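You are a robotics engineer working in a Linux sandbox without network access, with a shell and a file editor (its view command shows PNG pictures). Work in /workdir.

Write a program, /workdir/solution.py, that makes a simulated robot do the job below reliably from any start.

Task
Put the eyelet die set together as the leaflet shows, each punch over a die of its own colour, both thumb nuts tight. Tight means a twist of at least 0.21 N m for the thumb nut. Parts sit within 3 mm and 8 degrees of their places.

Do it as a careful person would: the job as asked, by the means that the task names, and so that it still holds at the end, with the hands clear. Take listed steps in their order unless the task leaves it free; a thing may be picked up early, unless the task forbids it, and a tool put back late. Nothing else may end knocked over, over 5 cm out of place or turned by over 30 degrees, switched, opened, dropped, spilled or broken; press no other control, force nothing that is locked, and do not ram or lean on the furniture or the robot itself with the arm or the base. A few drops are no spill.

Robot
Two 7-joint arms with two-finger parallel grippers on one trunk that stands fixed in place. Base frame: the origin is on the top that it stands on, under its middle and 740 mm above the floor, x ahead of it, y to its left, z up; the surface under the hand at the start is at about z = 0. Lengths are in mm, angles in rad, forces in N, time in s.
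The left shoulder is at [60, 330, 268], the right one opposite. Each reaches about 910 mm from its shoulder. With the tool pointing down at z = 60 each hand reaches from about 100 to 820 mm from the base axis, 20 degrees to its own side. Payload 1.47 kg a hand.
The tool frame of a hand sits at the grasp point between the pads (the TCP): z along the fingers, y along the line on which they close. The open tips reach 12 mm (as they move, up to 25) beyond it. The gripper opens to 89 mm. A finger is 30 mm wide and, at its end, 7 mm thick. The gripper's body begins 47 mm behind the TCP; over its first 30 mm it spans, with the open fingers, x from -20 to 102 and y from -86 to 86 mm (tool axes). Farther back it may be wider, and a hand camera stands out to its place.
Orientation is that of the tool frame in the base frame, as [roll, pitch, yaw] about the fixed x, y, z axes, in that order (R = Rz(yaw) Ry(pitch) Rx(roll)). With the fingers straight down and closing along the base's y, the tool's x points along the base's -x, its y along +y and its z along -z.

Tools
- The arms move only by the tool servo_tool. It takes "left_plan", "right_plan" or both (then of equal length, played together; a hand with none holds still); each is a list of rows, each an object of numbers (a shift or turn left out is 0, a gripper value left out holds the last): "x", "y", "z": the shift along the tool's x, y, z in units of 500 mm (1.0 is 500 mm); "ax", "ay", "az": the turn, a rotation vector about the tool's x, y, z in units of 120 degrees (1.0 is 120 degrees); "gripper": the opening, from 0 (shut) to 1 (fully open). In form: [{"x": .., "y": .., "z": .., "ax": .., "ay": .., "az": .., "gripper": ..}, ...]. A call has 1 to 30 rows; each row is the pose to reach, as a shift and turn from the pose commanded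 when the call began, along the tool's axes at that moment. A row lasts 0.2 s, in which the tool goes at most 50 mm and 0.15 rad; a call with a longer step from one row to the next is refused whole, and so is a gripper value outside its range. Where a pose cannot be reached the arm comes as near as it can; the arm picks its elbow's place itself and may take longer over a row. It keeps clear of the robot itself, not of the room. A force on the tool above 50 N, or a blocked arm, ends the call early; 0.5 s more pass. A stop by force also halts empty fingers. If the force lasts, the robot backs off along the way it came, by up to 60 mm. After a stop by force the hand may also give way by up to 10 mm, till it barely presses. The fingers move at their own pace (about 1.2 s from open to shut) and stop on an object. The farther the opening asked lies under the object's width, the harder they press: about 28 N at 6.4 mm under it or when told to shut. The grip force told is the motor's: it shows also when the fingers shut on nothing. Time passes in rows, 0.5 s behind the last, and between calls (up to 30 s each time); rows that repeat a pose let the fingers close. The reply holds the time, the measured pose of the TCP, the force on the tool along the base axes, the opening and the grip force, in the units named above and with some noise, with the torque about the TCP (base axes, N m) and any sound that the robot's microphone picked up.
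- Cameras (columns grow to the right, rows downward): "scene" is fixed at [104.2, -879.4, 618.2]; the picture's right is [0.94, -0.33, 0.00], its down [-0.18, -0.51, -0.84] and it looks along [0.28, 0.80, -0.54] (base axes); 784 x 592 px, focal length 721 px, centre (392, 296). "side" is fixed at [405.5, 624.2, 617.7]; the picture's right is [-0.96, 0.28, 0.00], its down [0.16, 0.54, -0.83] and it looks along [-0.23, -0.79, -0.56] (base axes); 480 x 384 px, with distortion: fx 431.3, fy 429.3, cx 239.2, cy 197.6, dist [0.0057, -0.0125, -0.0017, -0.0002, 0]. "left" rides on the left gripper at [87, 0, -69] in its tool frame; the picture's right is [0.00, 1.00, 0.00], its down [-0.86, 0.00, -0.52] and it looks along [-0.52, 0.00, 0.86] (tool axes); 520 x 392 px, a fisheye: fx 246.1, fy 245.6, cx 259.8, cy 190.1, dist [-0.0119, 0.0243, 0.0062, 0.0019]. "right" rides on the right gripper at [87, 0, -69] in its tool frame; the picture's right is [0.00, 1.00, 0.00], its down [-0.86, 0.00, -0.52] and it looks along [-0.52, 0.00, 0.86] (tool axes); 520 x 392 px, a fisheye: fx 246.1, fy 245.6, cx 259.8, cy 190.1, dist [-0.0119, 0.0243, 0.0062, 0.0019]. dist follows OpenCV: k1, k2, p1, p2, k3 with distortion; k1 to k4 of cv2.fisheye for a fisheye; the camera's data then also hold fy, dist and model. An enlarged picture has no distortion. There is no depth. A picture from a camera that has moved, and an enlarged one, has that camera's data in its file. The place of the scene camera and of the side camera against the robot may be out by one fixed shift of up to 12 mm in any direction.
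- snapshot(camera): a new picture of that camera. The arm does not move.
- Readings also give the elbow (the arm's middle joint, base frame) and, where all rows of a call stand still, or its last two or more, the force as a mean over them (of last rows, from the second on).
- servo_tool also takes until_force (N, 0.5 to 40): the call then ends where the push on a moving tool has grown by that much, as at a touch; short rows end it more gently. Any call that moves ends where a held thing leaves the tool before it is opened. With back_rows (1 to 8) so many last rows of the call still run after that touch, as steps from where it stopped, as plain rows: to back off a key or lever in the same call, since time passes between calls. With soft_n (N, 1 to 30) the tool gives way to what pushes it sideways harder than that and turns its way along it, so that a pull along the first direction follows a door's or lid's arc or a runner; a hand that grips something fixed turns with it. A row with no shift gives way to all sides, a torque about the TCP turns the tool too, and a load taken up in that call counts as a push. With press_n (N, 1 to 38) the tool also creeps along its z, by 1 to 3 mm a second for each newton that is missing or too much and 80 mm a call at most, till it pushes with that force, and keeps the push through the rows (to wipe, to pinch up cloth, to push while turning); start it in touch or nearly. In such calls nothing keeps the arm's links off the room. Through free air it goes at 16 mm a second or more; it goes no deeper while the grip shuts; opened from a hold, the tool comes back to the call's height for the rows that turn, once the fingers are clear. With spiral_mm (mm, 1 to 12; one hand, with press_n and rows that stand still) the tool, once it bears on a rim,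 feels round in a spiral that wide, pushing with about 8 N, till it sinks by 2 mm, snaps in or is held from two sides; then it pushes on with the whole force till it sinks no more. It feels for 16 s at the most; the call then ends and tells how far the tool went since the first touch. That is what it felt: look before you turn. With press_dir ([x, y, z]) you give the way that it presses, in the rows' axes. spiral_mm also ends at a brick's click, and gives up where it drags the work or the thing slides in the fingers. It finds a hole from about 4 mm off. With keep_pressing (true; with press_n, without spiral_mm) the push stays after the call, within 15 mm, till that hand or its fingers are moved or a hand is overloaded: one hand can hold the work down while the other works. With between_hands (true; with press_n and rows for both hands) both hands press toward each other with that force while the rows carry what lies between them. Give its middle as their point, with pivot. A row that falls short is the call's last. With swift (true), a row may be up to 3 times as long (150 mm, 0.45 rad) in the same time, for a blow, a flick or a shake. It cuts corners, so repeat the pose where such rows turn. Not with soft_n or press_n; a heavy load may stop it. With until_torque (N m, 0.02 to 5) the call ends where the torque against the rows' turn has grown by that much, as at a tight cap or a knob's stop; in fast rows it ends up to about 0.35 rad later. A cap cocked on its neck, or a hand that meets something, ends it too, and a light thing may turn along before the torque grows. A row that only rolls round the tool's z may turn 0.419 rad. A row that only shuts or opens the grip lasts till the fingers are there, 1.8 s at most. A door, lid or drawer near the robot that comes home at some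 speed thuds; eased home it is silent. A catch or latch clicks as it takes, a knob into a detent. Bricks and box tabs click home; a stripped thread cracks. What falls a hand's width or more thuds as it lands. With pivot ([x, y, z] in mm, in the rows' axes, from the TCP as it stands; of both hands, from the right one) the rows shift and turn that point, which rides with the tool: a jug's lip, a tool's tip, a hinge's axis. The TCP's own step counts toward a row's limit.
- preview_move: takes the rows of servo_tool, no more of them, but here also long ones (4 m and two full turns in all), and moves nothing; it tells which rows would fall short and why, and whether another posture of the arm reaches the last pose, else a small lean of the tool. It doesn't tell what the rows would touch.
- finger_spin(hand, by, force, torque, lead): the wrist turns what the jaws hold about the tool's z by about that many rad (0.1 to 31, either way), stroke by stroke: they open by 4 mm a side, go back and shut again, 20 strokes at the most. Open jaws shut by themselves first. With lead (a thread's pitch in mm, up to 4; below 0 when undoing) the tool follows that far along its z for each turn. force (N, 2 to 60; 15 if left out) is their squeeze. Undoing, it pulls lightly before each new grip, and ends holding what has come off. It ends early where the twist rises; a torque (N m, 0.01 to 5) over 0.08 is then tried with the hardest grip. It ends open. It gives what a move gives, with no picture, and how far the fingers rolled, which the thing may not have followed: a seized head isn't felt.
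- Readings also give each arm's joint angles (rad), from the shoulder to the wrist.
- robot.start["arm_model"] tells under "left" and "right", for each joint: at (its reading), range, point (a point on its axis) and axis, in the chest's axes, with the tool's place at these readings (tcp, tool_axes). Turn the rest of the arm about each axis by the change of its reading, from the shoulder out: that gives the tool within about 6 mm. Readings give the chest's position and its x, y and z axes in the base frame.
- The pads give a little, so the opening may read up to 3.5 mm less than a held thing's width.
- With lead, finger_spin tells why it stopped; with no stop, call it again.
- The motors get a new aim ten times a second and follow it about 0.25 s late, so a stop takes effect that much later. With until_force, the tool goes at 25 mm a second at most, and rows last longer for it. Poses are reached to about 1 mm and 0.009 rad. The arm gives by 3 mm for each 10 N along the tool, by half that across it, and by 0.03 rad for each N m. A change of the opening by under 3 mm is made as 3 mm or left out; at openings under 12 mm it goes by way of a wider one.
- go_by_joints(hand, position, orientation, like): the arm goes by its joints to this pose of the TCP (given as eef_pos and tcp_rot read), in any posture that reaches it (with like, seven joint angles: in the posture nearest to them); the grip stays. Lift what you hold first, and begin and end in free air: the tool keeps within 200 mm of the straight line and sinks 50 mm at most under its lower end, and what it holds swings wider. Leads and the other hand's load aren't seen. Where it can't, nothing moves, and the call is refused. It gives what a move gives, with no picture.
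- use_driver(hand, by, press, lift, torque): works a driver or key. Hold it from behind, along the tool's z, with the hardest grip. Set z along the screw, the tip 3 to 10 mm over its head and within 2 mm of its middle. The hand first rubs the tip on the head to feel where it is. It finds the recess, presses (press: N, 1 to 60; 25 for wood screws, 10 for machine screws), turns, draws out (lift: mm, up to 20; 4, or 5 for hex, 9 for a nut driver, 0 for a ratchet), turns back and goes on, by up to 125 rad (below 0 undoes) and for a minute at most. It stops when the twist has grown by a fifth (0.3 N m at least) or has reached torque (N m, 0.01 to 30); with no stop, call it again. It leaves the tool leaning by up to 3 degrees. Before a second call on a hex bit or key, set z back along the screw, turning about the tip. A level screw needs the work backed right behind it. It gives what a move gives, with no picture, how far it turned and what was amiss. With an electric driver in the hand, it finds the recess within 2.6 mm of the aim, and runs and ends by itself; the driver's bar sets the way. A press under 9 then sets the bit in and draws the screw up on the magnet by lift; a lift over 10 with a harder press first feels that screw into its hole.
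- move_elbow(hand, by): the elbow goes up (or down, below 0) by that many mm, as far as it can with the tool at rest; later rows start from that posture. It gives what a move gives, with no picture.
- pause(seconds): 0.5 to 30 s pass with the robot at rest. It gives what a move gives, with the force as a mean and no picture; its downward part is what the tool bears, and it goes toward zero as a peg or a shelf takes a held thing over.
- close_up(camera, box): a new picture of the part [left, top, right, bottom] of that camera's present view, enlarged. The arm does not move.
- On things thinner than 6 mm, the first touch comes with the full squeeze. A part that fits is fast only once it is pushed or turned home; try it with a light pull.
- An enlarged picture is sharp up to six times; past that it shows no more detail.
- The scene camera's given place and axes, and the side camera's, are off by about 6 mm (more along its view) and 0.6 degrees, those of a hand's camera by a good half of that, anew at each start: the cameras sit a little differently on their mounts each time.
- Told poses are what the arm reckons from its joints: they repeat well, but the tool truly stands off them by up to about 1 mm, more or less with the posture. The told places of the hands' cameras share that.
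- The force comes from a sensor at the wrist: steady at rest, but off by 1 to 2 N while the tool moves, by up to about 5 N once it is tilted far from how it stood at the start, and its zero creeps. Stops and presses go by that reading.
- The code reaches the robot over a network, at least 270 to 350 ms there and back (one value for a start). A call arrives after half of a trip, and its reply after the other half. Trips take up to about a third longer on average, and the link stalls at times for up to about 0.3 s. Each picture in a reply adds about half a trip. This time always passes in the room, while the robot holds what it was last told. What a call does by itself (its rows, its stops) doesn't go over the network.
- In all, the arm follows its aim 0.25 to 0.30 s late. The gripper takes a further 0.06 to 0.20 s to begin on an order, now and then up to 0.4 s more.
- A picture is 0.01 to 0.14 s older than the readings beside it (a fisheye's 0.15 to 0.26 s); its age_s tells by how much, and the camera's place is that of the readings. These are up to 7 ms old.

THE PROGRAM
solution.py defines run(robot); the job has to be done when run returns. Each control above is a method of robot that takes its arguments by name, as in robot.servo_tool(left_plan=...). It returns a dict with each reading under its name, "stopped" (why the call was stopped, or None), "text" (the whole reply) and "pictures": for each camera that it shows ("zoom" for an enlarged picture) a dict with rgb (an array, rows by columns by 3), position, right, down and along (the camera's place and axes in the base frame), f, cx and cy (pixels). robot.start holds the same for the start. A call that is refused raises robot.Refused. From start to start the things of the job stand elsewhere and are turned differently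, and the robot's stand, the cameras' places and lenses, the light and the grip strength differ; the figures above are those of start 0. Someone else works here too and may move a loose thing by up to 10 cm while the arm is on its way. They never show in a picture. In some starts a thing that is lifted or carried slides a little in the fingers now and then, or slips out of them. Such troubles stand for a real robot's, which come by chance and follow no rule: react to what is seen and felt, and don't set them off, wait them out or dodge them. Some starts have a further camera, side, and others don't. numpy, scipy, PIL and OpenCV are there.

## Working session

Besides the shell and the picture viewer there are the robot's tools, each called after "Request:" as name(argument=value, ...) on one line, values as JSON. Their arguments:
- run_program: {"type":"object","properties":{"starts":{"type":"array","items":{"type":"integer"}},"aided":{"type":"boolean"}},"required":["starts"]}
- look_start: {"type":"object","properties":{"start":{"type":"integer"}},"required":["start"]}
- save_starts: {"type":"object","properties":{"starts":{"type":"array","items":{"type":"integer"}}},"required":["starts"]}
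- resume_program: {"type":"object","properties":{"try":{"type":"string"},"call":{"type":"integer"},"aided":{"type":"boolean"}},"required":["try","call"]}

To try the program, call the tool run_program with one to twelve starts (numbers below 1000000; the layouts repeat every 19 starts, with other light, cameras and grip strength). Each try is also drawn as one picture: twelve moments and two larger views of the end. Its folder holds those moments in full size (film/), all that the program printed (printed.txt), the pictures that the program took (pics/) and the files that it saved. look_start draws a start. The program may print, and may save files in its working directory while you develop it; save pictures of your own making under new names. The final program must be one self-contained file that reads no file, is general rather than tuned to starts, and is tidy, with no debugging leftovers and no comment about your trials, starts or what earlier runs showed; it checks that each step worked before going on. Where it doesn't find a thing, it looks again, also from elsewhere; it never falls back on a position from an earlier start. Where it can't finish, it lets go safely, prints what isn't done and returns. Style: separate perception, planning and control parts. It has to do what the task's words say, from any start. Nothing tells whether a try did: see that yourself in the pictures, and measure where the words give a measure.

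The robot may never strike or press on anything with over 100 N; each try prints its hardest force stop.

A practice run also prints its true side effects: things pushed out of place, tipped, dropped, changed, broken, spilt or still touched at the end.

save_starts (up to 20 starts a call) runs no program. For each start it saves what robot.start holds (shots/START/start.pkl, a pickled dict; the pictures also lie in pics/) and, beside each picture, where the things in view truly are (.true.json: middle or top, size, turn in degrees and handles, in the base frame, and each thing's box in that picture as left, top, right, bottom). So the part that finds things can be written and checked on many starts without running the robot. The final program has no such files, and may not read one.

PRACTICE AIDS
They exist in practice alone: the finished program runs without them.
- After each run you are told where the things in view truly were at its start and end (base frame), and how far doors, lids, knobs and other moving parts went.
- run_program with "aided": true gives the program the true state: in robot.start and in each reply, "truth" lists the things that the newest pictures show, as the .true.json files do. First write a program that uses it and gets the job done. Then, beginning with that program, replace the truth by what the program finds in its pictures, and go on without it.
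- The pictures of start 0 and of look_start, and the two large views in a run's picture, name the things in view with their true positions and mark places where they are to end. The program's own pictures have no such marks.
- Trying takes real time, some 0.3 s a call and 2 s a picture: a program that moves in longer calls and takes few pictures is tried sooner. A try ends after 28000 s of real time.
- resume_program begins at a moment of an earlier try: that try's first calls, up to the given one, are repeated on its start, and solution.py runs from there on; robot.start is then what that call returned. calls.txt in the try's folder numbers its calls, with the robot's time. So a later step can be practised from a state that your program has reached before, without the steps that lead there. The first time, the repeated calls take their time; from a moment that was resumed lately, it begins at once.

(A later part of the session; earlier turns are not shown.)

```bash
cd /workdir && cat dev/build.py dev/rec.py dev/main_survey.py dev/main_close.py dev/fake.py dev/data.py
```

```text
"""python3 dev/build.py [main.py]  -> solution.py (dev build when a main is given)"""
import sys,glob
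parts=[open(f).read().strip('\n') for f in sorted(glob.glob('/workdir/src/*.py'))]
lib='\n\n\n'.join(parts)+'\n'
open('/workdir/build/lib.py','w').write(lib)
if len(sys.argv)>1 and sys.argv[1]=='lib': sys.exit()
out=lib
for f in sys.argv[1:]: out+='\n\n'+open(f).read()
open('/workdir/solution.py','w').write(out)
compile(out,'solution.py','exec')
print(len(out.splitlines()),'lines')
import pickle, time, traceback
class Recorder:
    def __init__(self, robot):
        self._r = robot; self.start = robot.start; self.Refused = robot.Refused; self.log = []
    def __getattr__(self, name):
        f = getattr(self._r, name)
        def call(**kw):
            try:
                r = f(**kw)
            except self.Refused as e:
                self.log.append((name, kw, ('refused', str(e)))); print('REFUSED', name, str(e)[:300]); raise
            c = dict(r); c['pictures'] = {k: {a: b for a, b in v.items() if a != 'rgb'} for k, v in (r.get('pictures') or {}).items()}
            self.log.append((name, kw, c)); self.t = r.get('t', getattr(self, 't', 0) if 't' in self.__dict__ else 0)
            return r
        return call
    def save(self, extra=None):
        s = dict(self.start); s['pictures'] = {k: {a: b for a, b in v.items() if a != 'rgb'} for k, v in (s.get('pictures') or {}).items()}
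        pickle.dump(dict(start=s, log=self.log, extra=extra), open('rec.pkl', 'wb'))
def go(arm, goal, solids):
    route = plan_route(arm, goal, hand_body(FULL_GAP), solids + [HEADROOM])
    if route is None:
        print('no route', arm.side, goal[:3, 3].round()); return False
    s = arm.follow(route, gap=88.7)
    err = norm(arm.pose[:3, 3] - goal[:3, 3])
    if s or err > 2 or abs(arm.joints[2]) > 0.6: print('go', arm.side, goal[:3, 3].round(), s, round(err, 1), arm.joints.round(2), route.postures[-1].round(2))
    return not s
def run(robot):
    robot = Recorder(robot); tags = []
    try:
        arms = {s: Arm(robot, s) for s in ('right', 'left')}
        wedge = Solid(shift(490, 0, 0) @ turn(Y, np.pi / 6) @ shift(100, 0, 156), np.array([100, 900, 156.]))
        solids = [TABLE, *TRUNK, wedge]
        shoe = [t for t in robot.start['truth'] if t['name'] == 'die shoe'] if isinstance(robot.start['truth'], list) else []
        go(arms['left'], arms['left'].park, solids)
        for side, ys in (('right', (20, -110, -240, -370, -500)), ('left', (410, 280, 150))):
            arm = arms[side]
            for i, x in enumerate((490, 300, 110)):
                for y in ys[::(-1) ** i]:
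                    target = np.array([x, y, 0.])
                    looks = plan_looks(arm, target, 380, 1, solids)
                    if not looks: print('no look', x, y); continue
                    if go(arm, looks[0], solids):
                        arm.picture(target, 165); tags.append(('survey', side, target))
                        shoe += [t for t in robot.log[-1][2].get('truth', []) if t['name'] == 'die shoe']
            print(side, 'survey done', robot.t)
            if shoe:
                target = np.array([*shoe[0]['centre'][:2], 30.])
                for T in plan_looks(arm, target, 300, 5, solids, varied=True):
                    if go(arm, T, solids): arm.picture(target, 122); tags.append(('calib', side, target))
            target = np.array([40, 0, 60.])
            for T in plan_looks(arm, target, 330, 2, solids):
                if go(arm, T, solids): arm.picture(target, 130); tags.append(('mast', side, target))
            go(arm, arm.park, solids)
            print(side, 'done', robot.t)
    except Exception:
        traceback.print_exc(file=__import__('sys').stdout)
    finally:
        robot.save(tags)
LAYOUTS={(450.0, -140.0): ([('leaflet', [[0.9998, -0.0186, 0.0, 533.8496], [0.0186, 0.9998, 0.0, -169.0007], [0.0, 0.0, 1.0, 0.0], [0.0, 0.0, 0.0, 1.0]]), ('leaflet', [[1.0, 0.0023, 0.0, 535.756], [-0.0023, 1.0, 0.0, 543.6196], [0.0, 0.0, 1.0, 0.0], [0.0, 0.0, 0.0, 1.0]]), ('die shoe', [[-0.1489, -0.9888, 0.0, 449.5552], [0.9888, -0.1489, 0.0, -139.4937], [0.0, 0.0, 1.0, 0.0], [0.0, 0.0, 0.0, 1.0]]), ('tool board', [[1.0, -0.0003, 0.0, 341.411], [0.0003, 1.0, 0.0, 82.9728], [0.0, 0.0, 1.0, 0.0], [0.0, 0.0, 0.0, 1.0]]), ('heel board', [[0.0019, -1.0, 0.0, 331.4084], [1.0, 0.0019, 0.0, 305.8928], [0.0, 0.0, 1.0, 0.0], [0.0, 0.0, 0.0, 1.0]]),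 ('punch holder', [[-0.9782, 0.2076, -0.001, 350.918], [-0.2076, -0.9782, 0.0079, -315.104], [0.0007, 0.0079, 1.0, 20.4113], [0.0, 0.0, 0.0, 1.0]]), ('striker plate', [[0.9776, -0.2101, -0.009, 366.3198], [0.2102, 0.9776, 0.0069, -387.5373], [0.0073, -0.0086, 0.9999, 20.3466], [0.0, 0.0, 0.0, 1.0]]), ('edge fence', [[-0.9784, 0.2066, -0.0055, 378.9813], [-0.2067, -0.9783, 0.0149, -448.2731], [-0.0023, 0.0157, 0.9999, 21.1175], [0.0, 0.0, 0.0, 1.0]]), ('plate rack', [[-0.9775, 0.2109, 0.0, 365.4293], [-0.2109, -0.9775, 0.0, -384.1059], [0.0, 0.0, 1.0, 0.0], [0.0, 0.0, 0.0, 1.0]])], [[203.0, -185.0, 8.0], [571.0, 86.0, 9.0]]), (310.0, -188.0): ([('leaflet', [[0.9997, 0.0251, 0.0, 519.2841], [-0.0251, 0.9997, 0.0, -206.9456], [0.0, 0.0, 1.0, 0.0], [0.0, 0.0, 0.0, 1.0]]), ('leaflet', [[1.0, 0.0021, 0.0, 536.6561], [-0.0021, 1.0, 0.0, 500.208], [0.0, 0.0, 1.0, 0.0], [0.0, 0.0, 0.0, 1.0]]), ('die shoe', [[0.1034, 0.9946, 0.0, 310.2909], [-0.9946, 0.1034, 0.0, -188.7114], [0.0, 0.0, 1.0, 0.0], [0.0, 0.0, 0.0, 1.0]]), ('tool board', [[1.0, 0.0007, 0.0, 342.3598], [-0.0007, 1.0, 0.0, 31.0929], [0.0, 0.0, 1.0, 0.0], [0.0, 0.0, 0.0, 1.0]]), ('heel board', [[0.0061, -1.0, 0.0, 332.5499], [1.0, 0.0061, 0.0, 255.0508], [0.0, 0.0, 1.0, 0.0], [0.0, 0.0, 0.0, 1.0]]), ('punch holder', [[-0.9999, -0.0079, 0.0083, 343.5653], [0.0079, -1.0, -0.0027, -386.3449], [0.0083, -0.0027, 1.0, 21.0596], [0.0, 0.0, 0.0, 1.0]]), ('striker plate', [[0.9999, 0.0088, 0.0053, 342.8918], [-0.0089, 0.9999, 0.0065, -460.4158], [-0.0052, -0.0066, 1.0, 19.9152], [0.0, 0.0, 0.0, 1.0]]), ('edge fence', [[0.9999, 0.0098, 0.0133, 342.2992], [-0.01, 0.9999, 0.0133, -522.5871], [-0.0132, -0.0134, 0.9998, 19.7821], [0.0, 0.0, 0.0, 1.0]]), ('plate rack', [[-1.0, -0.0084, 0.0, 342.4874], [0.0084, -1.0, 0.0, -455.9029], [0.0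, 0.0, 1.0, 0.0], [0.0, 0.0, 0.0, 1.0]])], [[417.0, -110.0, 7.0], [468.0, -124.0, 9.0]]), (138.0, -165.0): ([('leaflet', [[0.999, -0.0449, 0.0, 479.687], [0.0449, 0.999, 0.0, -173.7905], [0.0, 0.0, 1.0, 0.0], [0.0, 0.0, 0.0, 1.0]]), ('leaflet', [[1.0, 0.0021, 0.0, 486.427], [-0.0021, 1.0, 0.0, 542.3148], [0.0, 0.0, 1.0, 0.0], [0.0, 0.0, 0.0, 1.0]]), ('die shoe', [[0.89, 0.456, 0.0, 137.9593], [-0.456, 0.89, 0.0, -165.1712], [0.0, 0.0, 1.0, 0.0], [0.0, 0.0, 0.0, 1.0]]), ('tool board', [[1.0, -0.0025, 0.0, 292.8371], [0.0025, 1.0, 0.0, 82.1351], [0.0, 0.0, 1.0, 0.0], [0.0, 0.0, 0.0, 1.0]]), ('heel board', [[-0.0019, -1.0, 0.0, 283.1403], [1.0, -0.0019, 0.0, 305.4474], [0.0, 0.0, 1.0, 0.0], [0.0, 0.0, 0.0, 1.0]]), ('punch holder', [[-0.9698, 0.244, -0.0041, 308.8874], [-0.2441, -0.9697, 0.0067, -348.5869], [-0.0023, 0.0075, 1.0, 20.9171], [0.0, 0.0, 0.0, 1.0]]), ('striker plate', [[-0.9689, 0.2473, -0.0102, 326.9083], [-0.2474, -0.9689, 0.0091, -420.4821], [-0.0076, 0.0114, 0.9999, 20.4223], [0.0, 0.0, 0.0, 1.0]]), ('edge fence', [[0.9691, -0.2467, -0.0037, 342.0471], [0.2465, 0.9688, -0.024, -479.9095], [0.0095, 0.0223, 0.9997, 21.3842], [0.0, 0.0, 0.0, 1.0]]), ('plate rack', [[0.9703, -0.2418, 0.0, 326.1633], [0.2418, 0.9703, 0.0, -416.8622], [0.0, 0.0, 1.0, 0.0], [0.0, 0.0, 0.0, 1.0]])], [[335.0, -43.0, 8.0], [352.0, -150.0, 7.0]]), (291.0, -216.0): ([('leaflet', [[1.0, 0.0018, 0.0, 486.0752], [-0.0018, 1.0, 0.0, -197.9124], [0.0, 0.0, 1.0, 0.0], [0.0, 0.0, 0.0, 1.0]]), ('leaflet', [[1.0, -0.0001, 0.0, 486.7611], [0.0001, 1.0, 0.0, 500.6152], [0.0, 0.0, 1.0, 0.0], [0.0, 0.0, 0.0, 1.0]]), ('die shoe', [[0.0915, 0.9958, 0.0, 290.8962], [-0.9958, 0.0915, 0.0, -216.0067], [0.0, 0.0, 1.0, 0.0], [0.0, 0.0, 0.0, 1.0]]), ('tool board', [[1.0, 0.0005, 0.0, 291.9264], [-0.0005, 1.0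, 0.0, 31.6109], [0.0, 0.0, 1.0, 0.0], [0.0, 0.0, 0.0, 1.0]]), ('heel board', [[-0.002, 1.0, 0.0, 283.5579], [-1.0, -0.002, 0.0, 253.9523], [0.0, 0.0, 1.0, 0.0], [0.0, 0.0, 0.0, 1.0]]), ('punch holder', [[-0.9999, -0.0163, 0.0045, 306.3598], [0.0163, -0.9999, -0.0024, -364.2469], [0.0045, -0.0024, 1.0, 22.5457], [0.0, 0.0, 0.0, 1.0]]), ('striker plate', [[-0.9998, -0.0174, -0.008, 305.0012], [0.0173, -0.9998, 0.0038, -437.5806], [-0.0081, 0.0037, 1.0, 20.8322], [0.0, 0.0, 0.0, 1.0]]), ('edge fence', [[-0.9998, -0.0176, -0.0049, 304.1485], [0.0176, -0.9998, -0.0104, -499.3614], [-0.0047, -0.0105, 0.9999, 21.9668], [0.0, 0.0, 0.0, 1.0]]), ('plate rack', [[-0.9998, -0.0189, 0.0, 305.2958], [0.0189, -0.9998, 0.0, -434.647], [0.0, 0.0, 1.0, 0.0], [0.0, 0.0, 0.0, 1.0]])], [[170.0, -248.0, 7.0], [390.0, -118.0, 7.0]]), (321.0, -100.0): ([('leaflet', [[0.9994, -0.0358, 0.0, 529.1977], [0.0358, 0.9994, 0.0, -117.9309], [0.0, 0.0, 1.0, 0.0], [0.0, 0.0, 0.0, 1.0]]), ('leaflet', [[1.0, -0.0001, 0.0, 536.4448], [0.0001, 1.0, 0.0, 593.1923], [0.0, 0.0, 1.0, 0.0], [0.0, 0.0, 0.0, 1.0]]), ('die shoe', [[0.0004, 1.0, 0.0, 320.1149], [-1.0, 0.0004, 0.0, -100.1637], [0.0, 0.0, 1.0, 0.0], [0.0, 0.0, 0.0, 1.0]]), ('tool board', [[1.0, 0.0006, 0.0, 341.7579], [-0.0006, 1.0, 0.0, 131.7571], [0.0, 0.0, 1.0, 0.0], [0.0, 0.0, 0.0, 1.0]]), ('heel board', [[-0.0045, -1.0, 0.0, 331.9773], [1.0, -0.0045, 0.0, 354.3801], [0.0, 0.0, 1.0, 0.0], [0.0, 0.0, 0.0, 1.0]]), ('punch holder', [[-0.9881, 0.1541, 0.001, 337.8648], [-0.1541, -0.9881, -0.0019, -289.9677], [0.0007, -0.0021, 1.0, 21.3766], [0.0, 0.0, 0.0, 1.0]]), ('striker plate', [[-0.9879, 0.1553, -0.0026, 349.1739], [-0.1553, -0.9879, -0.0028, -362.9303], [-0.003, -0.0023, 1.0, 20.8652], [0.0, 0.0, 0.0, 1.0]]), ('edge fence', [[0.9877, -0.1555, -0.0169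, 358.9952], [0.1555, 0.9878, -0.0033, -424.3573], [0.0172, 0.0007, 0.9999, 21.6312], [0.0, 0.0, 0.0, 1.0]]), ('plate rack', [[0.9884, -0.152, 0.0, 348.4522], [0.152, 0.9884, 0.0, -359.0527], [0.0, 0.0, 1.0, 0.0], [0.0, 0.0, 0.0, 1.0]])], [[437.0, -25.0, 7.0], [76.0, 75.0, 7.0]]), (151.0, -132.0): ([('leaflet', [[1.0, -0.0031, 0.0, 538.7312], [0.0031, 1.0, 0.0, -109.6248], [0.0, 0.0, 1.0, 0.0], [0.0, 0.0, 0.0, 1.0]]), ('leaflet', [[1.0, -0.0004, 0.0, 536.7152], [0.0004, 1.0, 0.0, 592.5644], [0.0, 0.0, 1.0, 0.0], [0.0, 0.0, 0.0, 1.0]]), ('die shoe', [[1.0, 0.0044, 0.0, 150.4187], [-0.0044, 1.0, 0.0, -131.1487], [0.0, 0.0, 1.0, 0.0], [0.0, 0.0, 0.0, 1.0]]), ('tool board', [[1.0, 0.0009, 0.0, 342.4968], [-0.0009, 1.0, 0.0, 132.5291], [0.0, 0.0, 1.0, 0.0], [0.0, 0.0, 0.0, 1.0]]), ('heel board', [[-0.0, 1.0, 0.0, 333.3004], [-1.0, -0.0, 0.0, 355.0063], [0.0, 0.0, 1.0, 0.0], [0.0, 0.0, 0.0, 1.0]]), ('punch holder', [[-0.9284, -0.3713, 0.0123, 327.8563], [0.3712, -0.9285, -0.0077, -279.9306], [0.0143, -0.0026, 0.9999, 21.3755], [0.0, 0.0, 0.0, 1.0]]), ('striker plate', [[0.9287, 0.3708, 0.0006, 300.9692], [-0.3708, 0.9287, 0.0004, -349.0991], [-0.0004, -0.0006, 1.0, 21.0493], [0.0, 0.0, 0.0, 1.0]]), ('edge fence', [[0.9295, 0.3688, -0.0073, 278.1381], [-0.3689, 0.9293, -0.0174, -406.2925], [0.0004, 0.0188, 0.9998, 19.2527], [0.0, 0.0, 0.0, 1.0]]), ('plate rack', [[-0.9307, -0.3659, 0.0, 302.0017], [0.3659, -0.9307, 0.0, -345.098], [0.0, 0.0, 1.0, 0.0], [0.0, 0.0, 0.0, 1.0]])], [[373.0, -111.0, 8.0], [317.0, -140.0, 8.0]]), (225.0, -209.0): ([('leaflet', [[1.0, -0.0056, 0.0, 531.9963], [0.0056, 1.0, 0.0, -196.3189], [0.0, 0.0, 1.0, 0.0], [0.0, 0.0, 0.0, 1.0]]), ('leaflet', [[1.0, 0.0028, 0.0, 537.2264], [-0.0028, 1.0, 0.0, 500.9525], [0.0, 0.0, 1.0, 0.0], [0.0, 0.0, 0.0, 1.0]]),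 ('die shoe', [[0.5666, 0.824, 0.0, 225.9891], [-0.824, 0.5666, 0.0, -207.175], [0.0, 0.0, 1.0, 0.0], [0.0, 0.0, 0.0, 1.0]]), ('tool board', [[1.0, 0.0004, 0.0, 343.3335], [-0.0004, 1.0, 0.0, 32.6629], [0.0, 0.0, 1.0, 0.0], [0.0, 0.0, 0.0, 1.0]]), ('heel board', [[0.0011, -1.0, 0.0, 333.3274], [1.0, 0.0011, 0.0, 255.3739], [0.0, 0.0, 1.0, 0.0], [0.0, 0.0, 0.0, 1.0]]), ('punch holder', [[-0.9996, -0.0245, -0.0155, 319.715], [0.0245, -0.9997, -0.001, -374.7528], [-0.0155, -0.0014, 0.9999, 20.7286], [0.0, 0.0, 0.0, 1.0]]), ('striker plate', [[0.9997, 0.0187, -0.0151, 317.6965], [-0.0177, 0.9975, 0.0678, -449.3726], [0.0163, -0.0675, 0.9976, 20.2617], [0.0, 0.0, 0.0, 1.0]]), ('edge fence', [[0.9997, 0.0252, -0.0078, 316.5201], [-0.0253, 0.9996, -0.0088, -511.4865], [0.0076, 0.009, 0.9999, 19.0667], [0.0, 0.0, 0.0, 1.0]]), ('plate rack', [[-0.9996, -0.0295, 0.0, 317.8335], [0.0295, -0.9996, 0.0, -445.6222], [0.0, 0.0, 1.0, 0.0], [0.0, 0.0, 0.0, 1.0]])], [[179.0, 28.0, 9.0], [449.0, -71.0, 13.0]]), (347.0, -116.0): ([('leaflet', [[0.9997, 0.0226, 0.0, 532.4683], [-0.0226, 0.9997, 0.0, -85.4576], [0.0, 0.0, 1.0, 0.0], [0.0, 0.0, 0.0, 1.0]]), ('leaflet', [[1.0, -0.0004, 0.0, 536.2251], [0.0004, 1.0, 0.0, 600.3632], [0.0, 0.0, 1.0, 0.0], [0.0, 0.0, 0.0, 1.0]]), ('die shoe', [[0.0787, 0.9969, 0.0, 346.989], [-0.9969, 0.0787, 0.0, -115.1139], [0.0, 0.0, 1.0, 0.0], [0.0, 0.0, 0.0, 1.0]]), ('tool board', [[1.0, -0.0019, 0.0, 342.4985], [0.0019, 1.0, 0.0, 131.8816], [0.0, 0.0, 1.0, 0.0], [0.0, 0.0, 0.0, 1.0]]), ('heel board', [[-0.0002, -1.0, 0.0, 332.6656], [1.0, -0.0002, 0.0, 354.2118], [0.0, 0.0, 1.0, 0.0], [0.0, 0.0, 0.0, 1.0]]), ('punch holder', [[-0.9652, -0.2612, 0.009, 281.0842], [0.2612, -0.9653, 0.0029, -304.0079], [0.0079, 0.0052, 1.0, 22.7447], [0.0, 0.0, 0.0, 1.0]]), ('striker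 plate', [[-0.9654, -0.2606, -0.0045, 261.8527], [0.2606, -0.9654, -0.0108, -375.5701], [-0.0015, -0.0116, 0.9999, 21.062], [0.0, 0.0, 0.0, 1.0]]), ('edge fence', [[0.9671, 0.2539, -0.0139, 246.3081], [-0.2539, 0.9672, -0.0008, -436.4795], [0.0132, 0.0043, 0.9999, 21.2782], [0.0, 0.0, 0.0, 1.0]]), ('plate rack', [[-0.9653, -0.2612, 0.0, 263.4469], [0.2612, -0.9653, 0.0, -371.7796], [0.0, 0.0, 1.0, 0.0], [0.0, 0.0, 0.0, 1.0]])], [[212.0, -139.0, 9.0], [490.0, 3.0, 7.0]]), (346.0, -30.0): ([('leaflet', [[1.0, -0.0001, 0.0, 530.6061], [0.0001, 1.0, 0.0, 35.7074], [0.0, 0.0, 1.0, 0.0], [0.0, 0.0, 0.0, 1.0]]), ('leaflet', [[1.0, 0.0042, 0.0, 537.9965], [-0.0042, 1.0, 0.0, 694.3089], [0.0, 0.0, 1.0, 0.0], [0.0, 0.0, 0.0, 1.0]]), ('die shoe', [[-0.9985, 0.0556, 0.0, 346.0054], [-0.0556, -0.9985, 0.0, -29.6352], [0.0, 0.0, 1.0, 0.0], [0.0, 0.0, 0.0, 1.0]]), ('tool board', [[1.0, 0.0033, 0.0, 342.7651], [-0.0033, 1.0, 0.0, 231.8899], [0.0, 0.0, 1.0, 0.0], [0.0, 0.0, 0.0, 1.0]]), ('heel board', [[-0.004, -1.0, 0.0, 333.6485], [1.0, -0.004, 0.0, 454.7363], [0.0, 0.0, 1.0, 0.0], [0.0, 0.0, 0.0, 1.0]]), ('punch holder', [[-0.978, 0.2085, 0.001, 254.3888], [-0.2085, -0.978, -0.0039, -175.1662], [0.0002, -0.004, 1.0, 20.1443], [0.0, 0.0, 0.0, 1.0]]), ('striker plate', [[0.9785, -0.2061, -0.0005, 269.4968], [0.2061, 0.9785, 0.0032, -247.754], [-0.0002, -0.0033, 1.0, 19.7958], [0.0, 0.0, 0.0, 1.0]]), ('edge fence', [[-0.9789, 0.2041, -0.0044, 282.4118], [-0.2042, -0.9789, 0.0023, -308.5768], [-0.0039, 0.0031, 1.0, 20.0195], [0.0, 0.0, 0.0, 1.0]]), ('plate rack', [[0.9783, -0.207, 0.0, 268.7311], [0.207, 0.9783, 0.0, -243.8264], [0.0, 0.0, 1.0, 0.0], [0.0, 0.0, 0.0, 1.0]])], [[187.0, 30.0, 7.0], [129.0, 224.0, 7.0]]), (280.0, -172.0): ([('leaflet', [[0.9989, -0.0475, 0.0, 530.0699], [0.0475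, 0.9989, 0.0, -118.8216], [0.0, 0.0, 1.0, 0.0], [0.0, 0.0, 0.0, 1.0]]), ('leaflet', [[1.0, -0.0003, 0.0, 536.6827], [0.0003, 1.0, 0.0, 592.2215], [0.0, 0.0, 1.0, 0.0], [0.0, 0.0, 0.0, 1.0]]), ('die shoe', [[-1.0, -0.0088, 0.0, 280.2651], [0.0088, -1.0, 0.0, -172.3446], [0.0, 0.0, 1.0, 0.0], [0.0, 0.0, 0.0, 1.0]]), ('tool board', [[1.0, -0.0012, 0.0, 342.9504], [0.0012, 1.0, 0.0, 131.9665], [0.0, 0.0, 1.0, 0.0], [0.0, 0.0, 0.0, 1.0]]), ('heel board', [[0.0018, -1.0, 0.0, 332.829], [1.0, 0.0018, 0.0, 354.5013], [0.0, 0.0, 1.0, 0.0], [0.0, 0.0, 0.0, 1.0]]), ('punch holder', [[-0.9714, -0.2371, 0.0116, 346.847], [0.2373, -0.9713, 0.0165, -290.5354], [0.0074, 0.0188, 0.9998, 21.0851], [0.0, 0.0, 0.0, 1.0]]), ('striker plate', [[-0.9712, -0.2383, 0.003, 329.3999], [0.2383, -0.9712, -0.0063, -361.8178], [0.0044, -0.0054, 1.0, 21.4042], [0.0, 0.0, 0.0, 1.0]]), ('edge fence', [[0.9722, 0.2335, 0.0182, 314.6901], [-0.2335, 0.9723, -0.0059, -421.9098], [-0.0191, 0.0015, 0.9998, 20.6938], [0.0, 0.0, 0.0, 1.0]]), ('plate rack', [[-0.9725, -0.2328, 0.0, 330.0294], [0.2328, -0.9725, 0.0, -358.0402], [0.0, 0.0, 1.0, 0.0], [0.0, 0.0, 0.0, 1.0]])], [[417.0, 43.0, 18.0], [483.0, 91.0, 9.0]]), (339.0, -199.0): ([('leaflet', [[0.9995, -0.0308, 0.0, 529.1783], [0.0308, 0.9995, 0.0, -227.6101], [0.0, 0.0, 1.0, 0.0], [0.0, 0.0, 0.0, 1.0]]), ('leaflet', [[1.0, 0.0031, 0.0, 537.0825], [-0.0031, 1.0, 0.0, 492.5729], [0.0, 0.0, 1.0, 0.0], [0.0, 0.0, 0.0, 1.0]]), ('die shoe', [[-0.2306, -0.9731, 0.0, 339.2721], [0.9731, -0.2306, 0.0, -199.6579], [0.0, 0.0, 1.0, 0.0], [0.0, 0.0, 0.0, 1.0]]), ('tool board', [[1.0, 0.0011, 0.0, 342.1913], [-0.0011, 1.0, 0.0, 31.4886], [0.0, 0.0, 1.0, 0.0], [0.0, 0.0, 0.0, 1.0]]), ('heel board', [[0.0028, 1.0, 0.0, 333.0373], [-1.0, 0.0028, 0.0, 254.9563], [0.0, 0.0, 1.0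, 0.0], [0.0, 0.0, 0.0, 1.0]]), ('punch holder', [[-0.8982, 0.4396, -0.002, 311.1794], [-0.4396, -0.8982, -0.0084, -413.4177], [-0.0055, -0.0066, 1.0, 20.1437], [0.0, 0.0, 0.0, 1.0]]), ('striker plate', [[0.8958, -0.4445, -0.0092, 343.9072], [0.4444, 0.8958, -0.0058, -480.4639], [0.0109, 0.0011, 0.9999, 20.2474], [0.0, 0.0, 0.0, 1.0]]), ('edge fence', [[0.8971, -0.4417, 0.0109, 371.0535], [0.4418, 0.897, -0.014, -535.622], [-0.0036, 0.0174, 0.9998, 20.7193], [0.0, 0.0, 0.0, 1.0]]), ('plate rack', [[0.8967, -0.4426, 0.0, 342.1356], [0.4426, 0.8967, 0.0, -477.2626], [0.0, 0.0, 1.0, 0.0], [0.0, 0.0, 0.0, 1.0]])], [[399.0, 85.0, 16.0], [437.0, 35.0, 15.0]]), (339.0, -29.0): ([('leaflet', [[1.0, 0.0024, 0.0, 532.9763], [-0.0024, 1.0, 0.0, -22.1869], [0.0, 0.0, 1.0, 0.0], [0.0, 0.0, 0.0, 1.0]]), ('leaflet', [[1.0, 0.0005, 0.0, 538.3246], [-0.0005, 1.0, 0.0, 642.0892], [0.0, 0.0, 1.0, 0.0], [0.0, 0.0, 0.0, 1.0]]), ('die shoe', [[-0.9763, 0.2165, 0.0, 338.6977], [-0.2165, -0.9763, 0.0, -29.3645], [0.0, 0.0, 1.0, 0.0], [0.0, 0.0, 0.0, 1.0]]), ('tool board', [[1.0, 0.0007, 0.0, 342.7316], [-0.0007, 1.0, 0.0, 182.1959], [0.0, 0.0, 1.0, 0.0], [0.0, 0.0, 0.0, 1.0]]), ('heel board', [[-0.0064, -1.0, 0.0, 333.4389], [1.0, -0.0064, 0.0, 404.7198], [0.0, 0.0, 1.0, 0.0], [0.0, 0.0, 0.0, 1.0]]), ('punch holder', [[-0.9999, 0.0109, -0.0041, 330.5757], [-0.0109, -0.9999, 0.0005, -212.6934], [-0.0041, 0.0006, 1.0, 21.3338], [0.0, 0.0, 0.0, 1.0]]), ('striker plate', [[0.9999, -0.013, -0.005, 331.396], [0.013, 0.9999, 0.0073, -286.4713], [0.0049, -0.0073, 1.0, 20.8922], [0.0, 0.0, 0.0, 1.0]]), ('edge fence', [[0.9999, -0.0086, -0.007, 332.3226], [0.0087, 0.9999, 0.0112, -348.6326], [0.0069, -0.0112, 0.9999, 20.4807], [0.0, 0.0, 0.0, 1.0]]), ('plate rack', [[-0.9999, 0.016, 0.0, 330.785], [-0.016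, -0.9999, 0.0, -282.5424], [0.0, 0.0, 1.0, 0.0], [0.0, 0.0, 0.0, 1.0]])], [[490.0, 137.0, 7.0], [486.0, -92.0, 8.0]]), (265.0, -68.0): ([('leaflet', [[0.9999, 0.0152, 0.0, 529.5068], [-0.0152, 0.9999, 0.0, 12.2151], [0.0, 0.0, 1.0, 0.0], [0.0, 0.0, 0.0, 1.0]]), ('leaflet', [[0.9997, -0.0259, 0.0, 533.1996], [0.0259, 0.9997, 0.0, 702.4234], [0.0, 0.0, 1.0, 0.0], [0.0, 0.0, 0.0, 1.0]]), ('die shoe', [[0.9992, -0.0394, 0.0, 265.7773], [0.0394, 0.9992, 0.0, -68.5864], [0.0, 0.0, 1.0, 0.0], [0.0, 0.0, 0.0, 1.0]]), ('tool board', [[1.0, 0.0001, 0.0, 344.3603], [-0.0001, 1.0, 0.0, 232.0815], [0.0, 0.0, 1.0, 0.0], [0.0, 0.0, 0.0, 1.0]]), ('heel board', [[0.0042, 1.0, 0.0, 334.1205], [-1.0, 0.0042, 0.0, 454.9873], [0.0, 0.0, 1.0, 0.0], [0.0, 0.0, 0.0, 1.0]]), ('punch holder', [[-0.9916, -0.1293, -0.0064, 280.742], [0.1294, -0.9913, -0.0234, -198.3186], [-0.0033, -0.0241, 0.9997, 21.2596], [0.0, 0.0, 0.0, 1.0]]), ('striker plate', [[-0.9915, -0.1296, -0.007, 271.011], [0.1296, -0.9916, -0.003, -272.0766], [-0.0065, -0.0039, 1.0, 21.2673], [0.0, 0.0, 0.0, 1.0]]), ('edge fence', [[0.9916, 0.1292, -0.0038, 263.3968], [-0.1292, 0.9916, -0.0066, -333.1856], [0.0029, 0.0071, 1.0, 21.5682], [0.0, 0.0, 0.0, 1.0]]), ('plate rack', [[0.9916, 0.129, 0.0, 271.5723], [-0.129, 0.9916, 0.0, -268.4598], [0.0, 0.0, 1.0, 0.0], [0.0, 0.0, 0.0, 1.0]])], [[215.0, 79.0, 7.0], [362.0, 81.0, 6.0]]), (231.0, -193.0): ([('leaflet', [[1.0, 0.0026, 0.0, 537.4078], [-0.0026, 1.0, 0.0, -198.6454], [0.0, 0.0, 1.0, 0.0], [0.0, 0.0, 0.0, 1.0]]), ('leaflet', [[0.9998, 0.0183, 0.0, 537.5361], [-0.0183, 0.9998, 0.0, 493.4378], [0.0, 0.0, 1.0, 0.0], [0.0, 0.0, 0.0, 1.0]]), ('die shoe', [[0.2222, 0.975, 0.0, 230.3848], [-0.975, 0.2222, 0.0, -192.1487], [0.0, 0.0, 1.0, 0.0], [0.0, 0.0, 0.0, 1.0]]), ('tool board', [[1.0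, -0.0002, 0.0, 341.7548], [0.0002, 1.0, 0.0, 32.2549], [0.0, 0.0, 1.0, 0.0], [0.0, 0.0, 0.0, 1.0]]), ('heel board', [[-0.0028, 1.0, 0.0, 332.1144], [-1.0, -0.0028, 0.0, 256.1888], [0.0, 0.0, 1.0, 0.0], [0.0, 0.0, 0.0, 1.0]]), ('punch holder', [[-0.9948, 0.1023, -0.0023, 286.9024], [-0.1022, -0.9947, -0.009, -371.9424], [-0.0032, -0.0087, 1.0, 20.8589], [0.0, 0.0, 0.0, 1.0]]), ('striker plate', [[0.9943, -0.1062, -0.0134, 294.2929], [0.1064, 0.9942, 0.0156, -445.9982], [0.0117, -0.017, 0.9998, 20.4643], [0.0, 0.0, 0.0, 1.0]]), ('edge fence', [[0.9946, -0.1038, -0.0084, 300.7209], [0.1037, 0.9945, -0.0172, -507.0768], [0.0101, 0.0162, 0.9998, 21.1438], [0.0, 0.0, 0.0, 1.0]]), ('plate rack', [[0.9948, -0.1019, 0.0, 294.0544], [0.1019, 0.9948, 0.0, -443.0819], [0.0, 0.0, 1.0, 0.0], [0.0, 0.0, 0.0, 1.0]])], [[359.0, -257.0, 7.0], [433.0, -269.0, 8.0]]), (280.0, -218.0): ([('leaflet', [[1.0, -0.001, 0.0, 536.9117], [0.001, 1.0, 0.0, -198.5005], [0.0, 0.0, 1.0, 0.0], [0.0, 0.0, 0.0, 1.0]]), ('leaflet', [[1.0, 0.0012, 0.0, 537.1183], [-0.0012, 1.0, 0.0, 492.5914], [0.0, 0.0, 1.0, 0.0], [0.0, 0.0, 0.0, 1.0]]), ('die shoe', [[-0.0686, 0.9976, 0.0, 280.4201], [-0.9976, -0.0686, 0.0, -218.5128], [0.0, 0.0, 1.0, 0.0], [0.0, 0.0, 0.0, 1.0]]), ('tool board', [[1.0, 0.0029, 0.0, 342.7171], [-0.0029, 1.0, 0.0, 31.8027], [0.0, 0.0, 1.0, 0.0], [0.0, 0.0, 0.0, 1.0]]), ('heel board', [[0.0018, -1.0, 0.0, 333.0001], [1.0, 0.0018, 0.0, 255.1437], [0.0, 0.0, 1.0, 0.0], [0.0, 0.0, 0.0, 1.0]]), ('punch holder', [[-0.9976, -0.0686, -0.0043, 273.666], [0.0688, -0.997, -0.036, -405.4922], [-0.0018, -0.0362, 0.9993, 20.6134], [0.0, 0.0, 0.0, 1.0]]), ('striker plate', [[0.9976, 0.0683, -0.0071, 268.4029], [-0.0684, 0.9976, -0.0098, -479.5749], [0.0064, 0.0103, 0.9999, 19.9218], [0.0, 0.0, 0.0, 1.0]]),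 ('edge fence', [[0.9977, 0.068, -0.0063, 264.1941], [-0.0681, 0.9977, -0.0064, -541.8313], [0.0058, 0.0068, 1.0, 18.7751], [0.0, 0.0, 0.0, 1.0]]), ('plate rack', [[-0.9974, -0.0717, 0.0, 268.7273], [0.0717, -0.9974, 0.0, -475.3446], [0.0, 0.0, 1.0, 0.0], [0.0, 0.0, 0.0, 1.0]])], [[380.0, -285.0, 7.0], [111.0, 163.0, 7.0]]), (284.0, -184.0): ([('leaflet', [[1.0, 0.007, 0.0, 516.3275], [-0.007, 1.0, 0.0, -178.821], [0.0, 0.0, 1.0, 0.0], [0.0, 0.0, 0.0, 1.0]]), ('leaflet', [[1.0, 0.0025, 0.0, 536.3111], [-0.0025, 1.0, 0.0, 552.1263], [0.0, 0.0, 1.0, 0.0], [0.0, 0.0, 0.0, 1.0]]), ('die shoe', [[-0.9996, -0.0272, 0.0, 283.2543], [0.0272, -0.9996, 0.0, -184.6619], [0.0, 0.0, 1.0, 0.0], [0.0, 0.0, 0.0, 1.0]]), ('tool board', [[1.0, 0.0028, 0.0, 342.1902], [-0.0028, 1.0, 0.0, 81.951], [0.0, 0.0, 1.0, 0.0], [0.0, 0.0, 0.0, 1.0]]), ('heel board', [[-0.0014, 1.0, 0.0, 332.2321], [-1.0, -0.0014, 0.0, 305.2661], [0.0, 0.0, 1.0, 0.0], [0.0, 0.0, 0.0, 1.0]]), ('punch holder', [[-0.9939, -0.11, 0.0044, 361.2089], [0.1099, -0.9939, -0.0081, -299.0442], [0.0053, -0.0076, 1.0, 20.9949], [0.0, 0.0, 0.0, 1.0]]), ('striker plate', [[0.9938, 0.1114, -0.0025, 353.093], [-0.1114, 0.9937, -0.008, -372.3222], [0.0016, 0.0082, 1.0, 21.1928], [0.0, 0.0, 0.0, 1.0]]), ('edge fence', [[0.9938, 0.1111, -0.0075, 346.0341], [-0.1111, 0.9938, 0.0028, -434.1585], [0.0078, -0.002, 1.0, 21.3696], [0.0, 0.0, 0.0, 1.0]]), ('plate rack', [[0.9938, 0.111, 0.0, 353.2038], [-0.111, 0.9938, 0.0, -367.6601], [0.0, 0.0, 1.0, 0.0], [0.0, 0.0, 0.0, 1.0]])], [[160.0, -89.0, 9.0], [436.0, -141.0, 8.0]]), (328.0, -103.0): ([('leaflet', [[1.0, 0.0089, 0.0, 535.9338], [-0.0089, 1.0, 0.0, -87.2016], [0.0, 0.0, 1.0, 0.0], [0.0, 0.0, 0.0, 1.0]]), ('leaflet', [[1.0, -0.0008, 0.0, 537.0008], [0.0008, 1.0, 0.0, 600.5923], [0.0, 0.0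, 1.0, 0.0], [0.0, 0.0, 0.0, 1.0]]), ('die shoe', [[0.1031, 0.9947, 0.0, 328.1639], [-0.9947, 0.1031, 0.0, -104.0212], [0.0, 0.0, 1.0, 0.0], [0.0, 0.0, 0.0, 1.0]]), ('tool board', [[1.0, 0.0007, 0.0, 342.2824], [-0.0007, 1.0, 0.0, 131.5965], [0.0, 0.0, 1.0, 0.0], [0.0, 0.0, 0.0, 1.0]]), ('heel board', [[-0.0012, 1.0, 0.0, 333.3621], [-1.0, -0.0012, 0.0, 354.4571], [0.0, 0.0, 1.0, 0.0], [0.0, 0.0, 0.0, 1.0]]), ('punch holder', [[-0.9963, -0.0857, -0.0007, 395.8308], [0.0857, -0.9963, 0.0043, -303.3606], [-0.001, 0.0042, 1.0, 21.7352], [0.0, 0.0, 0.0, 1.0]]), ('striker plate', [[0.9964, 0.0847, 0.0029, 389.385], [-0.0847, 0.9964, -0.0005, -376.9093], [-0.0029, 0.0002, 1.0, 21.6964], [0.0, 0.0, 0.0, 1.0]]), ('edge fence', [[0.9964, 0.0851, 0.0061, 383.8664], [-0.085, 0.9963, -0.0138, -438.2627], [-0.0072, 0.0133, 0.9999, 21.8256], [0.0, 0.0, 0.0, 1.0]]), ('plate rack', [[0.9963, 0.0864, 0.0, 389.6427], [-0.0864, 0.9963, 0.0, -372.9541], [0.0, 0.0, 1.0, 0.0], [0.0, 0.0, 0.0, 1.0]])], [[458.0, -233.0, 8.0], [160.0, -113.0, 8.0]]), (272.0, -57.0): ([('leaflet', [[1.0, 0.0086, 0.0, 487.0427], [-0.0086, 1.0, 0.0, -47.472], [0.0, 0.0, 1.0, 0.0], [0.0, 0.0, 0.0, 1.0]]), ('leaflet', [[1.0, -0.0047, 0.0, 485.9816], [0.0047, 1.0, 0.0, 643.4799], [0.0, 0.0, 1.0, 0.0], [0.0, 0.0, 0.0, 1.0]]), ('die shoe', [[-0.0005, 1.0, 0.0, 271.9541], [-1.0, -0.0005, 0.0, -57.6915], [0.0, 0.0, 1.0, 0.0], [0.0, 0.0, 0.0, 1.0]]), ('tool board', [[0.9999, -0.0107, 0.0, 285.0468], [0.0107, 0.9999, 0.0, 173.0602], [0.0, 0.0, 1.0, 0.0], [0.0, 0.0, 0.0, 1.0]]), ('heel board', [[0.0023, 1.0, 0.0, 283.1887], [-1.0, 0.0023, 0.0, 405.0755], [0.0, 0.0, 1.0, 0.0], [0.0, 0.0, 0.0, 1.0]]), ('punch holder', [[-0.9966, 0.0823, 0.0041, 304.6072], [-0.0823, -0.9966, -0.0031, -242.6441], [0.0038, -0.0034, 1.0, 21.9027],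 [0.0, 0.0, 0.0, 1.0]]), ('striker plate', [[-0.9964, 0.0852, 0.0018, 310.7917], [-0.0852, -0.9964, -0.0048, -315.7979], [0.0013, -0.0049, 1.0, 21.3888], [0.0, 0.0, 0.0, 1.0]]), ('edge fence', [[-0.9965, 0.0837, -0.0021, 315.7599], [-0.0837, -0.9963, 0.0182, -378.1321], [-0.0006, 0.0183, 0.9998, 21.6113], [0.0, 0.0, 0.0, 1.0]]), ('plate rack', [[-0.9967, 0.0818, 0.0, 310.4701], [-0.0818, -0.9967, 0.0, -312.6312], [0.0, 0.0, 1.0, 0.0], [0.0, 0.0, 0.0, 1.0]])], [[436.0, 240.0, 8.0], [371.0, 18.0, 7.0]])}
< truncated lines 71-137 >
...dict): continue
        if name=='close_up':
            p=dict(r['pictures']['zoom']); p['file']=files[len(pics)] if len(pics)<len(files) else None; p['side']=kw['camera']; p['read']=last; p['call']=k; pics.append(p)
        elif 'right_eef_pos' in r: last=r
    d['pics']=pics
    return d
def rgb(p):
    if 'rgb' not in p: p['rgb']=cv2.imread(p['file'])[:,:,::-1].copy()
    return p
def sheet(ims,cols,name='/workdir/view/m.png',size=None):
    if size: ims=[cv2.resize(i,None,fx=size/max(i.shape[:2]),fy=size/max(i.shape[:2]),interpolation=cv2.INTER_AREA if size<max(i.shape[:2]) else cv2.INTER_CUBIC) for i in ims]
    h=max(i.shape[0] for i in ims); w=max(i.shape[1] for i in ims); rows=(len(ims)+cols-1)//cols
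    M=np.zeros((rows*h,cols*w,3),np.uint8)
    for k,i in enumerate(ims): M[(k//cols)*h:(k//cols)*h+i.shape[0],(k%cols)*w:(k%cols)*w+i.shape[1]]=i if i.ndim==3 else i[...,None]
    cv2.imwrite(name,M[:,:,::-1])
import lib as S
def tool_of(p):
    r=p['read']; s=p['side']
    return S.pose(S.Rotation.from_euler('xyz',r[s+'_tcp_rot']).as_matrix(),r[s+'_eef_pos'])
def views_of(d,mounts=None):
    mounts=mounts or dict(left=np.eye(4),right=np.eye(4)); out=[]; cams={s:S.Camera(mounts[s]) for s in mounts}
    for p,t in zip(d['pics'],d['extra']):
        v=S.View(rgb(p),tool_of(p),cams[p['side']],380 if t[0]=='survey' else 300); v.tag=t[0]; v.side=p['side']; v.rgb=p['rgb']; out.append(v)
    for s in cams: cams[s].balance([v for v in out if v.side==s and v.tag=='survey'])
    return out,mounts
def truth(d,name): return [t for t in d['start']['truth'] if t['name']==name]
def flat(t): return S.shift(t['centre'][0],t['centre'][1],t['foot_top_z'][0])@S.turn(S.Z,np.radians(t['yaw']))
def draw(v,things,k=1.0,crop=None,half=40,occ=()):
    im=v.rgb; off=np.zeros(2)
    if crop is not None:
        c=S.apply(S.inverse(v.camera),crop); u=v.project(c); h=half*v.focal/c[2]; k=k/(2*h); off=u-h
        im=cv2.warpAffine(im,np.array([[k,0,-off[0]*k],[0,k,-off[1]*k]]),(int(round(2*h*k)),)*2,flags=cv2.INTER_CUBIC)
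    else: im=cv2.warpAffine(im,np.array([[k,0,0],[0,k,0]],float),tuple(int(x) for x in v.size*k),flags=cv2.INTER_CUBIC)
    for t in things:
        T=S.inverse(v.camera)@t.pose; e=t.shape.outline(S.inverse(T)[:3,3])
        e=e[~S.hidden(occ,v.camera[:3,3],S.apply(t.pose,e[:,:3]),-.4)]
        for u in (v.project(S.apply(T,e[:,:3]))-off)*k:
            if np.abs(u).max()<3000: cv2.circle(im,tuple(int(x) for x in u*16),10,(255,0,255),-1,cv2.LINE_AA,4)
    return im
def calibrated(n):
    d=load(n); V,M=views_of(d,pickle.load(open('/workdir/build/mounts.pkl','rb'))[n]); return d,V
def ortho(v,x0,x1,y0,y1,z,k=2,T=np.eye(4),step=20):
    """rows: x downward, columns: y rightward"""
    xs=np.arange(x0,x1,1/k); ys=np.arange(y0,y1,1/k); P=S.apply(T,S.grid(xs,ys,[z])).reshape(len(xs),len(ys),3)
    u=v.project(S.apply(S.inverse(v.camera),P)).astype(np.float32); im=cv2.remap(v.rgb,u,None,cv2.INTER_CUBIC)
    for x in range(int(np.ceil(x0/step))*step,int(x1),step):
        r=int((x-x0)*k); cv2.line(im,(0,r),(8,r),(255,255,0)); cv2.putText(im,str(x),(10,r+4),0,.35,(255,255,0))
    for y in range(int(np.ceil(y0/step))*step,int(y1),step):
        c=int((y-y0)*k); cv2.line(im,(c,0),(c,8),(255,255,0)); cv2.putText(im,str(y),(c-10,20),0,.35,(255,255,0))
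    return im
def nearest(V,p,n=1,tag='survey'):
    return sorted([v for v in V if v.tag==tag],key=lambda v:S.norm(v.camera[:2,3]-p[:2]))[:n]
```

```bash
cd /workdir && cat dev/t_large.py dev/t_small.py dev/t_close.py dev/t_calib.py dev/par.sh; ls runs | tail -50 | tr '\n' ' '; ls build
```

```text
from data import *
import time
AREA=((20,640),(-660,480)); out={}
for n in map(int,sys.argv[1:]):
    d,V=calibrated(n); V=[v for v in V if v.tag=='survey']; t0=time.time()
    C=[S.Clues(v,3,screens=S.TRUNK) for v in V]; t1=time.time(); row=[]
    things=S.find_leaflets(C); t2=time.time()
    for sh in (S.SHOE,S.TOOL_BOARD,S.HEEL_BOARD,*S.PLATES,S.RACK): things.append(S.find_large(sh,C,AREA,things))
    for t in things:
        tr=truth(d,t.shape.name); e=S.inverse(flat(tr[0]))@t.pose if tr else t.pose
        if t.shape is S.LEAFLET or (tr and S.norm(e[:3,3])>3.5) or t.match<.42 or (t.shape in (S.SHOE,S.HOLDER) and e[0,0]<0):
            row.append(f"{t.shape.name[:5]} {t.match:.2f}/{t.tint:.2f}/{t.evidence:.0f} {e[0,3]:.0f},{e[1,3]:.0f},{e[2,3]:.0f},{np.degrees(np.arctan2(e[1,0],e[0,0])):.0f}")
    print(n,f'{t2-t1:.1f}s {time.time()-t2:.1f}s',' | '.join(row),flush=True)
    out[n]=[(t.shape.name,t.pose) for t in things]
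    pickle.dump(out[n],open(f'/workdir/build/large{n}.pkl','wb'))
from data import *
import time
AREA=((20,640),(-660,480))
NAME={'die spring':'spring','nylon collar':'collar'}
SH={s.name:s for s in (S.LEAFLET,S.SHOE,S.TOOL_BOARD,S.HEEL_BOARD,S.RACK,S.HOLDER,S.STRIKER,S.FENCE,*S.ROUND_PARTS)}
def large(n): return [S.Thing(SH[a],b) for a,b in pickle.load(open(f'/workdir/build/large{n}.pkl','rb'))]
def small_truth(d): return [dict(t,name=NAME.get(t['name'],t['name'])) for t in d['start']['truth'] if SH[NAME.get(t['name'],t['name'])].is_round]
def tilt(f): return np.degrees(np.arccos(np.clip(f.pose[2,2],-1,1)))
def brief(f): return f'{f.shape.name[0]}{f.shape.name.split()[-1][:3]}({f.centre[0]:.0f},{f.centre[1]:.0f}) m{f.match:.2f} t{f.tint:.1f} e{f.evidence:.0f}'
if __name__=='__main__':
  for n in map(int,sys.argv[1:]):
    d,V=calibrated(n); V=[v for v in V if v.tag=='survey']; t0=time.time(); L=large(n); tr=small_truth(d)
    F=S.find_round_parts(V,AREA,L,1.0); used=[]; ms=[]; bad=[]
    for t in tr:
        f=min(F,key=lambda f:S.norm(f.centre-t['centre'])); e=S.norm(f.centre-t['centre']); dt=abs(tilt(f)-t['tilt'])
        if f.shape.has_equal_ends: dt=min(dt,abs(180-tilt(f)-t['tilt']))
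        if e<12: used.append(f)
        if e>6 or f.shape.name!=t['name'] or dt>20: bad.append(f"{t['name']}{t['centre']} tilt{t['tilt']} -> {brief(f)} tilt {tilt(f):.0f} d{e:.0f}")
        else: ms.append(f)
    rest=[f for f in F if f not in used] if False else [f for f in F if all(f is not u for u in used)]
    print(n,f'{time.time()-t0:.0f}s','weakest',[brief(f) for f in sorted(ms,key=lambda f:f.evidence)[:2]])
    for b in bad: print('    BAD',b)
    print('    others',len(rest),[brief(f) for f in rest[:6]])
    pickle.dump([(f.shape.name,f.pose,f.match,f.tint,f.evidence) for f in F],open(f'/workdir/build/small{n}.pkl','wb'))
from t_small import *
import os
def close_sets(n):
    d0,V0=calibrated(n); cams={v.side:v.lens for v in V0}; d=load(f'/workdir/runs/023_start{n}'); sets={}
    for p,t in zip(d['pics'],d['extra']):
        v=S.View(rgb(p),tool_of(p),cams[p['side']],240); v.rgb=p['rgb']; sets.setdefault(tuple(t[2]),[]).append(v)
    return d,sets
def judge(f,t):
    e=S.norm(f.centre-t['centre']); dt=abs(tilt(f)-t['tilt'])
    if f.shape.has_equal_ends: dt=min(dt,abs(180-tilt(f)-t['tilt']))
    return e,dt
if __name__=='__main__':
  for n in map(int,sys.argv[1:]):
    d,sets=close_sets(n); L=large(n); tr=small_truth(d); t0=time.time(); out=[]; st=[]
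    for c,vs in sets.items():
        c=np.array(c); t=min(tr,key=lambda t:S.norm(c-t['centre']))
        if S.norm(c-t['centre'])>1: t=dict(name='thumb nut',centre=c,tilt=0)
        F=S.find_round_parts(vs,((c[0]-40,c[0]+40),(c[1]-40,c[1]+40)),L,0.5)
        f=min(F,key=lambda f:S.norm(f.centre-c),default=None)
        if f is None: out.append(f"    NONE {t['name']}{c}"); continue
        e,dt=judge(f,t); st.append((n,t['name'],c,t['tilt'],f.shape.name,f.pose,f.match,f.tint,f.evidence,[(g.shape.name,g.centre,g.match,g.evidence) for g in F if g is not f]))
        if e>(2.2 if t['name']!='thumb nut' else 5) or dt>5 or f.shape.name!=t['name'] or f.match<.45: out.append(f"    {t['name']}{c} tilt{t['tilt']} -> {brief(f)} tilt {tilt(f):.0f} d{f.centre-c} v{len(vs)}")
    print(n,f'{time.time()-t0:.0f}s'); print('\n'.join(out)); pickle.dump(st,open(f'/workdir/build/close{n}.pkl','wb'))
from data import *
old=pickle.load(open('/workdir/build/mounts.pkl','rb')); out={}
for n in range(19):
    d=load(n); row=[]; V,M=views_of(d)
    T=S.Thing(S.SHOE,flat(truth(d,'die shoe')[0]))
    for side in('right','left'):
        vs=[v for v in V if v.tag=='calib' and v.side==side]
        R=S.refine(T,vs,[10,10,0,0,0,.1],S.TRUNK,(4,3,3,2,2,1.5,1,.7,.5,.4,.4),mount=M[side])
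        row.append(f"{side[0]}{len(vs)} m{R.match:.2f} d{(R.pose-T.pose)[:2,3].round(1)} {M[side][:3,3].round(1)} ch{(M[side]-old[n][side])[:3,3].round(1)}")
    out[n]=M
    print(n,' | '.join(row))
pickle.dump(out,open('/workdir/build/mounts.pkl','wb'))
#!/bin/bash
# par.sh script [layouts...] : one process for each layout, two at a time
s=$1; shift; L="$@"; [ -z "$L" ] && L=$(seq 0 18)
rm -f /tmp/par_*.txt
echo $L | tr ' ' '\n' | OMP_NUM_THREADS=1 OPENBLAS_NUM_THREADS=1 xargs -P2 -I{} sh -c "python3 $s {} > /tmp/par_{}.txt 2>&1"
for n in $L; do cat /tmp/par_$n.txt; done
011_start4 012_start4 013_start4 014_start4 015_start4 016_start4 017_start0 017_start1 017_start15 017_start2 017_start3 017_start4 017_start5 017_start7 018_start4 019_start0 019_start1 019_start2 019_start3 020_start0 020_start1 020_start2 020_start3 021_start10 021_start11 021_start4 021_start5 021_start6 021_start7 021_start8 021_start9 022_start12 022_start13 022_start14 022_start15 022_start16 022_start17 022_start18 023_start0 023_start1 023_start11 023_start14 023_start15 023_start16 023_start18 023_start2 023_start5 023_start6 023_start7 023_start8 close0.pkl
close1.pkl
close11.pkl
close14.pkl
close15.pkl
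close16.pkl
close18.pkl
close2.pkl
close5.pkl
close6.pkl
close7.pkl
close8.pkl
large0.pkl
large1.pkl
large10.pkl
large11.pkl
large12.pkl
large13.pkl
large14.pkl
large15.pkl
large16.pkl
large17.pkl
large18.pkl
large2.pkl
large3.pkl
large4.pkl
large5.pkl
large6.pkl
large7.pkl
large8.pkl
large9.pkl
lib.py
mounts.pkl
small0.pkl
small1.pkl
small10.pkl
small11.pkl
small12.pkl
small13.pkl
small14.pkl
small15.pkl
small16.pkl
small17.pkl
small18.pkl
small2.pkl
small3.pkl
small4.pkl
small5.pkl
small6.pkl
small7.pkl
small8.pkl
small9.pkl
```

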